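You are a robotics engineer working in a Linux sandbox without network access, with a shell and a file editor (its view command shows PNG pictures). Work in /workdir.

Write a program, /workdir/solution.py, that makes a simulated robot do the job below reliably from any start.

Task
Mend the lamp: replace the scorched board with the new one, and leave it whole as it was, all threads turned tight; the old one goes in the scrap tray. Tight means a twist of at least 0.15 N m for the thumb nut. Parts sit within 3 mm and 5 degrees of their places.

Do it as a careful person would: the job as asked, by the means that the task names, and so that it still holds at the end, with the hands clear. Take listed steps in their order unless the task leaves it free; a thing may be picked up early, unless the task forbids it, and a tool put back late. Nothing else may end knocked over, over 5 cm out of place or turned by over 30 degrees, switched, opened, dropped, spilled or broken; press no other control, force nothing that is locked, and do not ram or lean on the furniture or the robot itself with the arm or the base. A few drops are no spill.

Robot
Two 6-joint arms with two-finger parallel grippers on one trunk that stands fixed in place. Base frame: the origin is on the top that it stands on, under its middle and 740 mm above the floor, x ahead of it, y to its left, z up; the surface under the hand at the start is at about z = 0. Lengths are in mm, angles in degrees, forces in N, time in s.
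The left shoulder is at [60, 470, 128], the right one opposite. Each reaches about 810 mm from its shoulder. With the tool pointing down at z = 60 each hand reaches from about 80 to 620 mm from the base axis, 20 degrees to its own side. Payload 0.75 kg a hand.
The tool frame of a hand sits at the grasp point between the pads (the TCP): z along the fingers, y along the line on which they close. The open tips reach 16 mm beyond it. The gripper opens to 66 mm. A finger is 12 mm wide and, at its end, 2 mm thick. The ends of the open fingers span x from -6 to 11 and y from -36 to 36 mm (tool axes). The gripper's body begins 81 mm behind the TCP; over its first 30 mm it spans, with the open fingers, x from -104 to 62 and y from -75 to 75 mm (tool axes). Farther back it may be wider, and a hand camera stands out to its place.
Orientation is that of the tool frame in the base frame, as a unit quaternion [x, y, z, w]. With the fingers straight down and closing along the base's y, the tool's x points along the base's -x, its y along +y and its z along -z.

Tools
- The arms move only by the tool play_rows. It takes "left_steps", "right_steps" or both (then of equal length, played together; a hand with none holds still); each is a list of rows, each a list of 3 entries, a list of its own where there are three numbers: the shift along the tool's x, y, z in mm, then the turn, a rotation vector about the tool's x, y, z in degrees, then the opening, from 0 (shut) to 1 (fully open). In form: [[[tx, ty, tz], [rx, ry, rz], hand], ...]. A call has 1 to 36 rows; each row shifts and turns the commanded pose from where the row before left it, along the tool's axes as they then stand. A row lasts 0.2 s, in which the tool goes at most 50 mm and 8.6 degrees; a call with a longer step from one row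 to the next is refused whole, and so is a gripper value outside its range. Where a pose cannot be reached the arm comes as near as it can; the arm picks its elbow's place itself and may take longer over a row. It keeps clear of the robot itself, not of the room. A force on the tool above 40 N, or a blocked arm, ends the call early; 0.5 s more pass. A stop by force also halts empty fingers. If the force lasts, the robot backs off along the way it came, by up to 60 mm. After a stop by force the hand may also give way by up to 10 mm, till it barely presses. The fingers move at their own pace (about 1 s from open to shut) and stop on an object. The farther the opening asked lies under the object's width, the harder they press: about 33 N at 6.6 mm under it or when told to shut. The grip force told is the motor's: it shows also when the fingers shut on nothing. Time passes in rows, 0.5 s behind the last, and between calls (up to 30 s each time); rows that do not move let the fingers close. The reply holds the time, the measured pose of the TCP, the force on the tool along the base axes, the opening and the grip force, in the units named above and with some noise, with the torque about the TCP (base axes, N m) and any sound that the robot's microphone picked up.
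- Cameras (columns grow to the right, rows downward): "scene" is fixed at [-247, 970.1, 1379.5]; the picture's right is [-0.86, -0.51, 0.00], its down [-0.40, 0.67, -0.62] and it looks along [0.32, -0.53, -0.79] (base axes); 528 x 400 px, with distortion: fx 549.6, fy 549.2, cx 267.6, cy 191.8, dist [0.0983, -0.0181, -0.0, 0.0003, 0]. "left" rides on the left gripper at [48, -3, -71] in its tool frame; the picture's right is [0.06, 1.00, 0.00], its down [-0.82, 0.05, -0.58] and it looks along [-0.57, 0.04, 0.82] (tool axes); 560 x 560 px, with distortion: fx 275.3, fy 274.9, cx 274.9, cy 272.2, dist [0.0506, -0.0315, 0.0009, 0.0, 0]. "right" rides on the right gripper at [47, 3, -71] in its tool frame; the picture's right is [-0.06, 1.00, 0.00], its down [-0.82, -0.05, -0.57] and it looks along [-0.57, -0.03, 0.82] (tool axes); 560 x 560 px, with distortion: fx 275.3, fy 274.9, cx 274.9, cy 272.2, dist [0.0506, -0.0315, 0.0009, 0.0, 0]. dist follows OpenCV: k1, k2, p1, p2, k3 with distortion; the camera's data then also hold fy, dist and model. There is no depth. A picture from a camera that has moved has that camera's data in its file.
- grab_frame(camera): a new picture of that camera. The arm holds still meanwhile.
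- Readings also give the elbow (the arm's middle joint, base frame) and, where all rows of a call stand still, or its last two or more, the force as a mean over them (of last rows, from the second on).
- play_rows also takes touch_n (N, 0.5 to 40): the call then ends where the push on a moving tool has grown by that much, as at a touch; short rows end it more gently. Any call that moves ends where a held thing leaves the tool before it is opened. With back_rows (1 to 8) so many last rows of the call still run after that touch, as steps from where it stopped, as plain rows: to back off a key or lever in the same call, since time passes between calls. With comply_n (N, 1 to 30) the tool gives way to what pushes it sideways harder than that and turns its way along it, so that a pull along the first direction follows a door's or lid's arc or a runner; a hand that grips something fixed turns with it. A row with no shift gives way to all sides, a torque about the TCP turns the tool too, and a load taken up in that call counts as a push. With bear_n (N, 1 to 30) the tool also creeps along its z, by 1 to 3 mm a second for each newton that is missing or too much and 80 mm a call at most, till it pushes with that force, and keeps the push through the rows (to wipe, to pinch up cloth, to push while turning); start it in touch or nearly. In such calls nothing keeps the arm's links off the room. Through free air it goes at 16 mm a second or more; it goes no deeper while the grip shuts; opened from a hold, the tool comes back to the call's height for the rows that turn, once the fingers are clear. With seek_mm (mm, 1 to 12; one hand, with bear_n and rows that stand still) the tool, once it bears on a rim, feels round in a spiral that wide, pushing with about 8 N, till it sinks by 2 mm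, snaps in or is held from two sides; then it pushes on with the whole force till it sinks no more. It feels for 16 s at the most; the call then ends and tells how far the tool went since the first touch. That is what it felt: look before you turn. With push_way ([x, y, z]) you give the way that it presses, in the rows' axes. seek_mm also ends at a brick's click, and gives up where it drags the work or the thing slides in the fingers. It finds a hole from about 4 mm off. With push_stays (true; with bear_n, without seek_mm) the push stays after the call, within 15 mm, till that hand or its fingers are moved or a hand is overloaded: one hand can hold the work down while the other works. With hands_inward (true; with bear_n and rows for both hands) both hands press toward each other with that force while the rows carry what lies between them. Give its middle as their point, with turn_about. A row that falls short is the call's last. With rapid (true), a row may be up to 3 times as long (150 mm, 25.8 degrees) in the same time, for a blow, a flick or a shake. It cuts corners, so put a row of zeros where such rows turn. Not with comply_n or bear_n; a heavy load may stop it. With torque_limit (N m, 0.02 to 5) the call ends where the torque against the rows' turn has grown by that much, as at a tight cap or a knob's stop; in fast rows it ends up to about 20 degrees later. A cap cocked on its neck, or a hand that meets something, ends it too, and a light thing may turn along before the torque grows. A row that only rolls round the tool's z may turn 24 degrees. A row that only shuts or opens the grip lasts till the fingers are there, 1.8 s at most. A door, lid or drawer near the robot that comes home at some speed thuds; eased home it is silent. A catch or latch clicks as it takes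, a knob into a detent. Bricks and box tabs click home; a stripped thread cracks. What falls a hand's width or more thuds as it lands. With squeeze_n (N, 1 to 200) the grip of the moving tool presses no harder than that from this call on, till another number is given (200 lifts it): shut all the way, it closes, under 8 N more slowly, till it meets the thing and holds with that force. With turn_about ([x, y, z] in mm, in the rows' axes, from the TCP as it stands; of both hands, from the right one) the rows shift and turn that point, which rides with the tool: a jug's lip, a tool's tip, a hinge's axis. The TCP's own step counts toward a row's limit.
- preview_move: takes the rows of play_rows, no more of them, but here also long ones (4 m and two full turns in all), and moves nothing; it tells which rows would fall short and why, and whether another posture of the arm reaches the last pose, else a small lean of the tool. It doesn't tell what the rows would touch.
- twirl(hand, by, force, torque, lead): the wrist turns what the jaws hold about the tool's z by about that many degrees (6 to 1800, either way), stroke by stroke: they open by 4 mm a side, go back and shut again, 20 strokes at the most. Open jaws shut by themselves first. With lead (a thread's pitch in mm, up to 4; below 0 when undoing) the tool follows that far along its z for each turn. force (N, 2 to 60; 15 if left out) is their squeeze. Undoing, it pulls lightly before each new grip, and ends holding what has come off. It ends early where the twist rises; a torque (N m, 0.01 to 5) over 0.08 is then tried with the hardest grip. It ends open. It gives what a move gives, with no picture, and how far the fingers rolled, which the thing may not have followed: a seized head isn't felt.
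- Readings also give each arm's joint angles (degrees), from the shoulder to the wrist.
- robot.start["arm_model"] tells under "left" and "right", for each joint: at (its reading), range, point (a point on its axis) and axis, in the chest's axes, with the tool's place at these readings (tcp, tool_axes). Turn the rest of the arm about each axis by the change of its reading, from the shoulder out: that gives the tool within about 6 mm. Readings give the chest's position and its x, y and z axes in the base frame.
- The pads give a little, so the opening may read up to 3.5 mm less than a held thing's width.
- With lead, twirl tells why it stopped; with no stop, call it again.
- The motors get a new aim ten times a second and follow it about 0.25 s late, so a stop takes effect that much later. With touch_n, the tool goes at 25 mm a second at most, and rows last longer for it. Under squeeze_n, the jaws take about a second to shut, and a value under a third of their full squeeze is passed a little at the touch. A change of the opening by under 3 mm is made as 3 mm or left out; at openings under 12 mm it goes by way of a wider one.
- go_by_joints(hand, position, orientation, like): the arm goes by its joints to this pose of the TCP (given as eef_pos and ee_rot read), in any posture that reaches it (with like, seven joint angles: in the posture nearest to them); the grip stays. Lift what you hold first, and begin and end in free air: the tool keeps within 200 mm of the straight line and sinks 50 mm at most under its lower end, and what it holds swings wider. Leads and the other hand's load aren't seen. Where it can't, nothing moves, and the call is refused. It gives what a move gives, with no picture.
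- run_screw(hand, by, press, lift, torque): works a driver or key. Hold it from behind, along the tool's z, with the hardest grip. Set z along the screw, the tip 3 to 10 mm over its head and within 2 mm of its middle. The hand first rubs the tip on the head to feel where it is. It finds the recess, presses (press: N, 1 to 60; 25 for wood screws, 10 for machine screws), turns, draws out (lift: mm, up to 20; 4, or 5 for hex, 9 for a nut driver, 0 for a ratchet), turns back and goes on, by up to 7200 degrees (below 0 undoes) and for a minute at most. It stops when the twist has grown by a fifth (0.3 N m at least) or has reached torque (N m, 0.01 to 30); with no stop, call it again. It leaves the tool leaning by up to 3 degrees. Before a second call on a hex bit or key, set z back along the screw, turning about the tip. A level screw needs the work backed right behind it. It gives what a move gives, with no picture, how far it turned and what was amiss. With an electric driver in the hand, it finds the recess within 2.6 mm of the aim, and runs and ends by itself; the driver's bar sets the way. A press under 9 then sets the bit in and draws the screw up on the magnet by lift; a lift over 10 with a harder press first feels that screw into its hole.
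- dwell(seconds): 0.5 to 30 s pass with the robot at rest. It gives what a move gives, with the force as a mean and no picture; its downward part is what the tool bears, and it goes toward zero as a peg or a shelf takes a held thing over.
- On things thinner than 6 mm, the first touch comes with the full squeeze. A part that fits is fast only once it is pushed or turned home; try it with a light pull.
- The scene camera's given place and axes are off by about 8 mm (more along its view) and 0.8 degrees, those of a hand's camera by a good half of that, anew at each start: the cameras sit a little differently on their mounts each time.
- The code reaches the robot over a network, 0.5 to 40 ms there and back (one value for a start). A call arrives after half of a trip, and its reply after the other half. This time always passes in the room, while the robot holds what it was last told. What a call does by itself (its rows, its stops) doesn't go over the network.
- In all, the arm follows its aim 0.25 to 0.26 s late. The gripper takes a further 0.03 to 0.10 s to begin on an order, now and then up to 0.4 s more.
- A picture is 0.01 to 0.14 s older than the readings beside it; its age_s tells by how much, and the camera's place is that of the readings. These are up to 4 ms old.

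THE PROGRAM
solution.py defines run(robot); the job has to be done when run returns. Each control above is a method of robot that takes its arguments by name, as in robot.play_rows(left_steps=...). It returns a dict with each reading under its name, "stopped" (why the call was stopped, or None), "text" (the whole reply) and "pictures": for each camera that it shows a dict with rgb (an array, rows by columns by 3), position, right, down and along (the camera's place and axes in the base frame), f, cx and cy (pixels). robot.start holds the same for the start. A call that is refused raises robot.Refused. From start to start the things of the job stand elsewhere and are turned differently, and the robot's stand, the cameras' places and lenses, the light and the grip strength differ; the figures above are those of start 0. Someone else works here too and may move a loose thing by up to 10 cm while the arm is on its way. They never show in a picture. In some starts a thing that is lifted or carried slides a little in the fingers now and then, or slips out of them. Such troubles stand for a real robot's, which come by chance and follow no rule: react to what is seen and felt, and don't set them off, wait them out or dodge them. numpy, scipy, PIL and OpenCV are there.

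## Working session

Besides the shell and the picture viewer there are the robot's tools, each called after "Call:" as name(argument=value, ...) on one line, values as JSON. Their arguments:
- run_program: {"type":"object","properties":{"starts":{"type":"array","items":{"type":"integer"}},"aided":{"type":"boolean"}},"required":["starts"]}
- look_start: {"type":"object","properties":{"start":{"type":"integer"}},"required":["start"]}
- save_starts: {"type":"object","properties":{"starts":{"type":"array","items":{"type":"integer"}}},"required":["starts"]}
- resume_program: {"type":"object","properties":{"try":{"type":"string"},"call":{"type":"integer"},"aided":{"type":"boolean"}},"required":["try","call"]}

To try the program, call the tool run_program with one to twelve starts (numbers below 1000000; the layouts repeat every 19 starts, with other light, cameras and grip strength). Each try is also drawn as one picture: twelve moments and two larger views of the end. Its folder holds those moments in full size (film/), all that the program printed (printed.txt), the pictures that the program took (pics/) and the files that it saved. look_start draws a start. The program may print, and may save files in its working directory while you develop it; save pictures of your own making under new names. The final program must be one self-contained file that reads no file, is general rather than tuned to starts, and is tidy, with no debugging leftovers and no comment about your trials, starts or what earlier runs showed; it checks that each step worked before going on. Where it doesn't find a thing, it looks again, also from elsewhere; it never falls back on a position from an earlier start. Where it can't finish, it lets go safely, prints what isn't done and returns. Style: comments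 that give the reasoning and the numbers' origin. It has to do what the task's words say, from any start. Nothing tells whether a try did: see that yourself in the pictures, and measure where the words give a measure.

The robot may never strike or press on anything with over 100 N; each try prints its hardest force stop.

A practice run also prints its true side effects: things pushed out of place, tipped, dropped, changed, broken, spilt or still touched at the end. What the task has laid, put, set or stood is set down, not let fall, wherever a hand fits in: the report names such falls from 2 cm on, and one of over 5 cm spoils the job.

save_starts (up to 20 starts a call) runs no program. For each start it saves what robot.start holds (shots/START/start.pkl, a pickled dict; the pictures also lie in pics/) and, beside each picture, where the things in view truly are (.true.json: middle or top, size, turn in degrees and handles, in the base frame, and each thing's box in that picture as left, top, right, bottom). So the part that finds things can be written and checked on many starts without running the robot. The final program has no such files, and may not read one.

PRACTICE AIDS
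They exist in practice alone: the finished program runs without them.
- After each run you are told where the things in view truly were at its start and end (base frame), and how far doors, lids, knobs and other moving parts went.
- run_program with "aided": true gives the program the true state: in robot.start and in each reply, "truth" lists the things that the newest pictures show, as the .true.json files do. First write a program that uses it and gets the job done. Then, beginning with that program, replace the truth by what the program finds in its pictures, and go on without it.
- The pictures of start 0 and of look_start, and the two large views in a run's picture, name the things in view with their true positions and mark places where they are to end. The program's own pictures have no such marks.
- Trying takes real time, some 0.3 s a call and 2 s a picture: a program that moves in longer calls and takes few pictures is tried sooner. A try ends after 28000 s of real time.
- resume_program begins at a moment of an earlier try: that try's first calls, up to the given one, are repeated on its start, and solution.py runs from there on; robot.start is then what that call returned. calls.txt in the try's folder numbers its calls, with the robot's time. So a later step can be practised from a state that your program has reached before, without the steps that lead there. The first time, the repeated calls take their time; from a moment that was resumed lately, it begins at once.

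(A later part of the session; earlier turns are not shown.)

View /workdir/v/a.png

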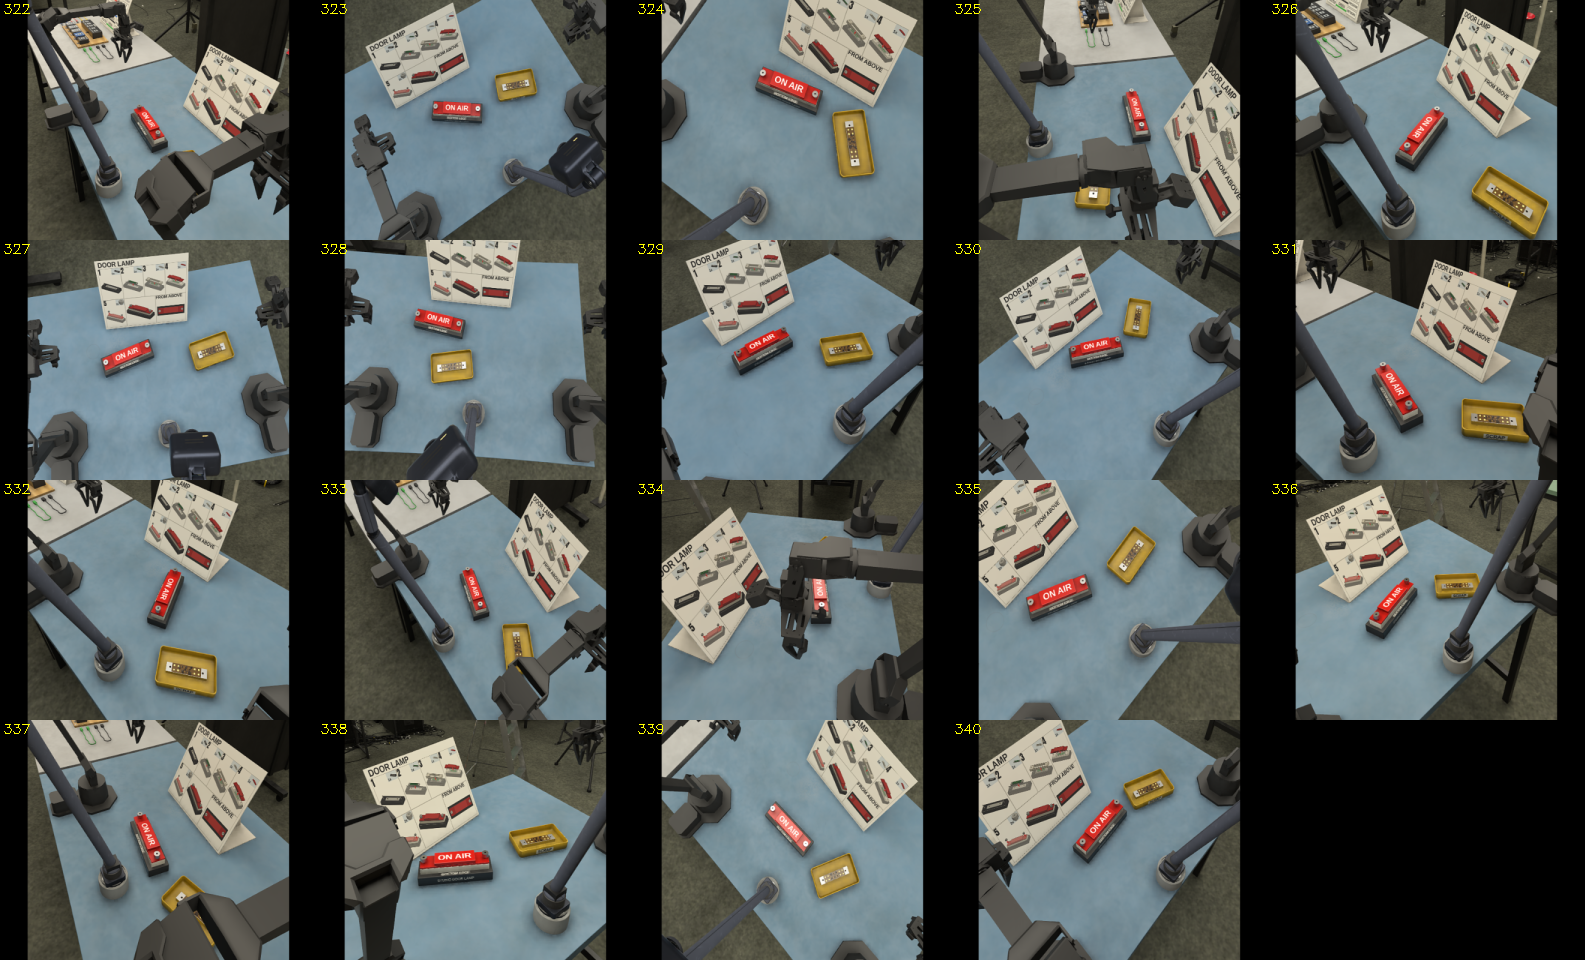

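```bash
cd /workdir && md5sum solution.py old/solution_083.py && python3 -m py_compile solution.py && echo compiled && wc -l solution.py && grep -nE "open\(|pickle|imread|np\.load|truth|imwrite" solution.py | head
```

```text
1295b9dcf0296549adb36da61168ba71  solution.py
1295b9dcf0296549adb36da61168ba71  old/solution_083.py
compiled
1735 solution.py
```

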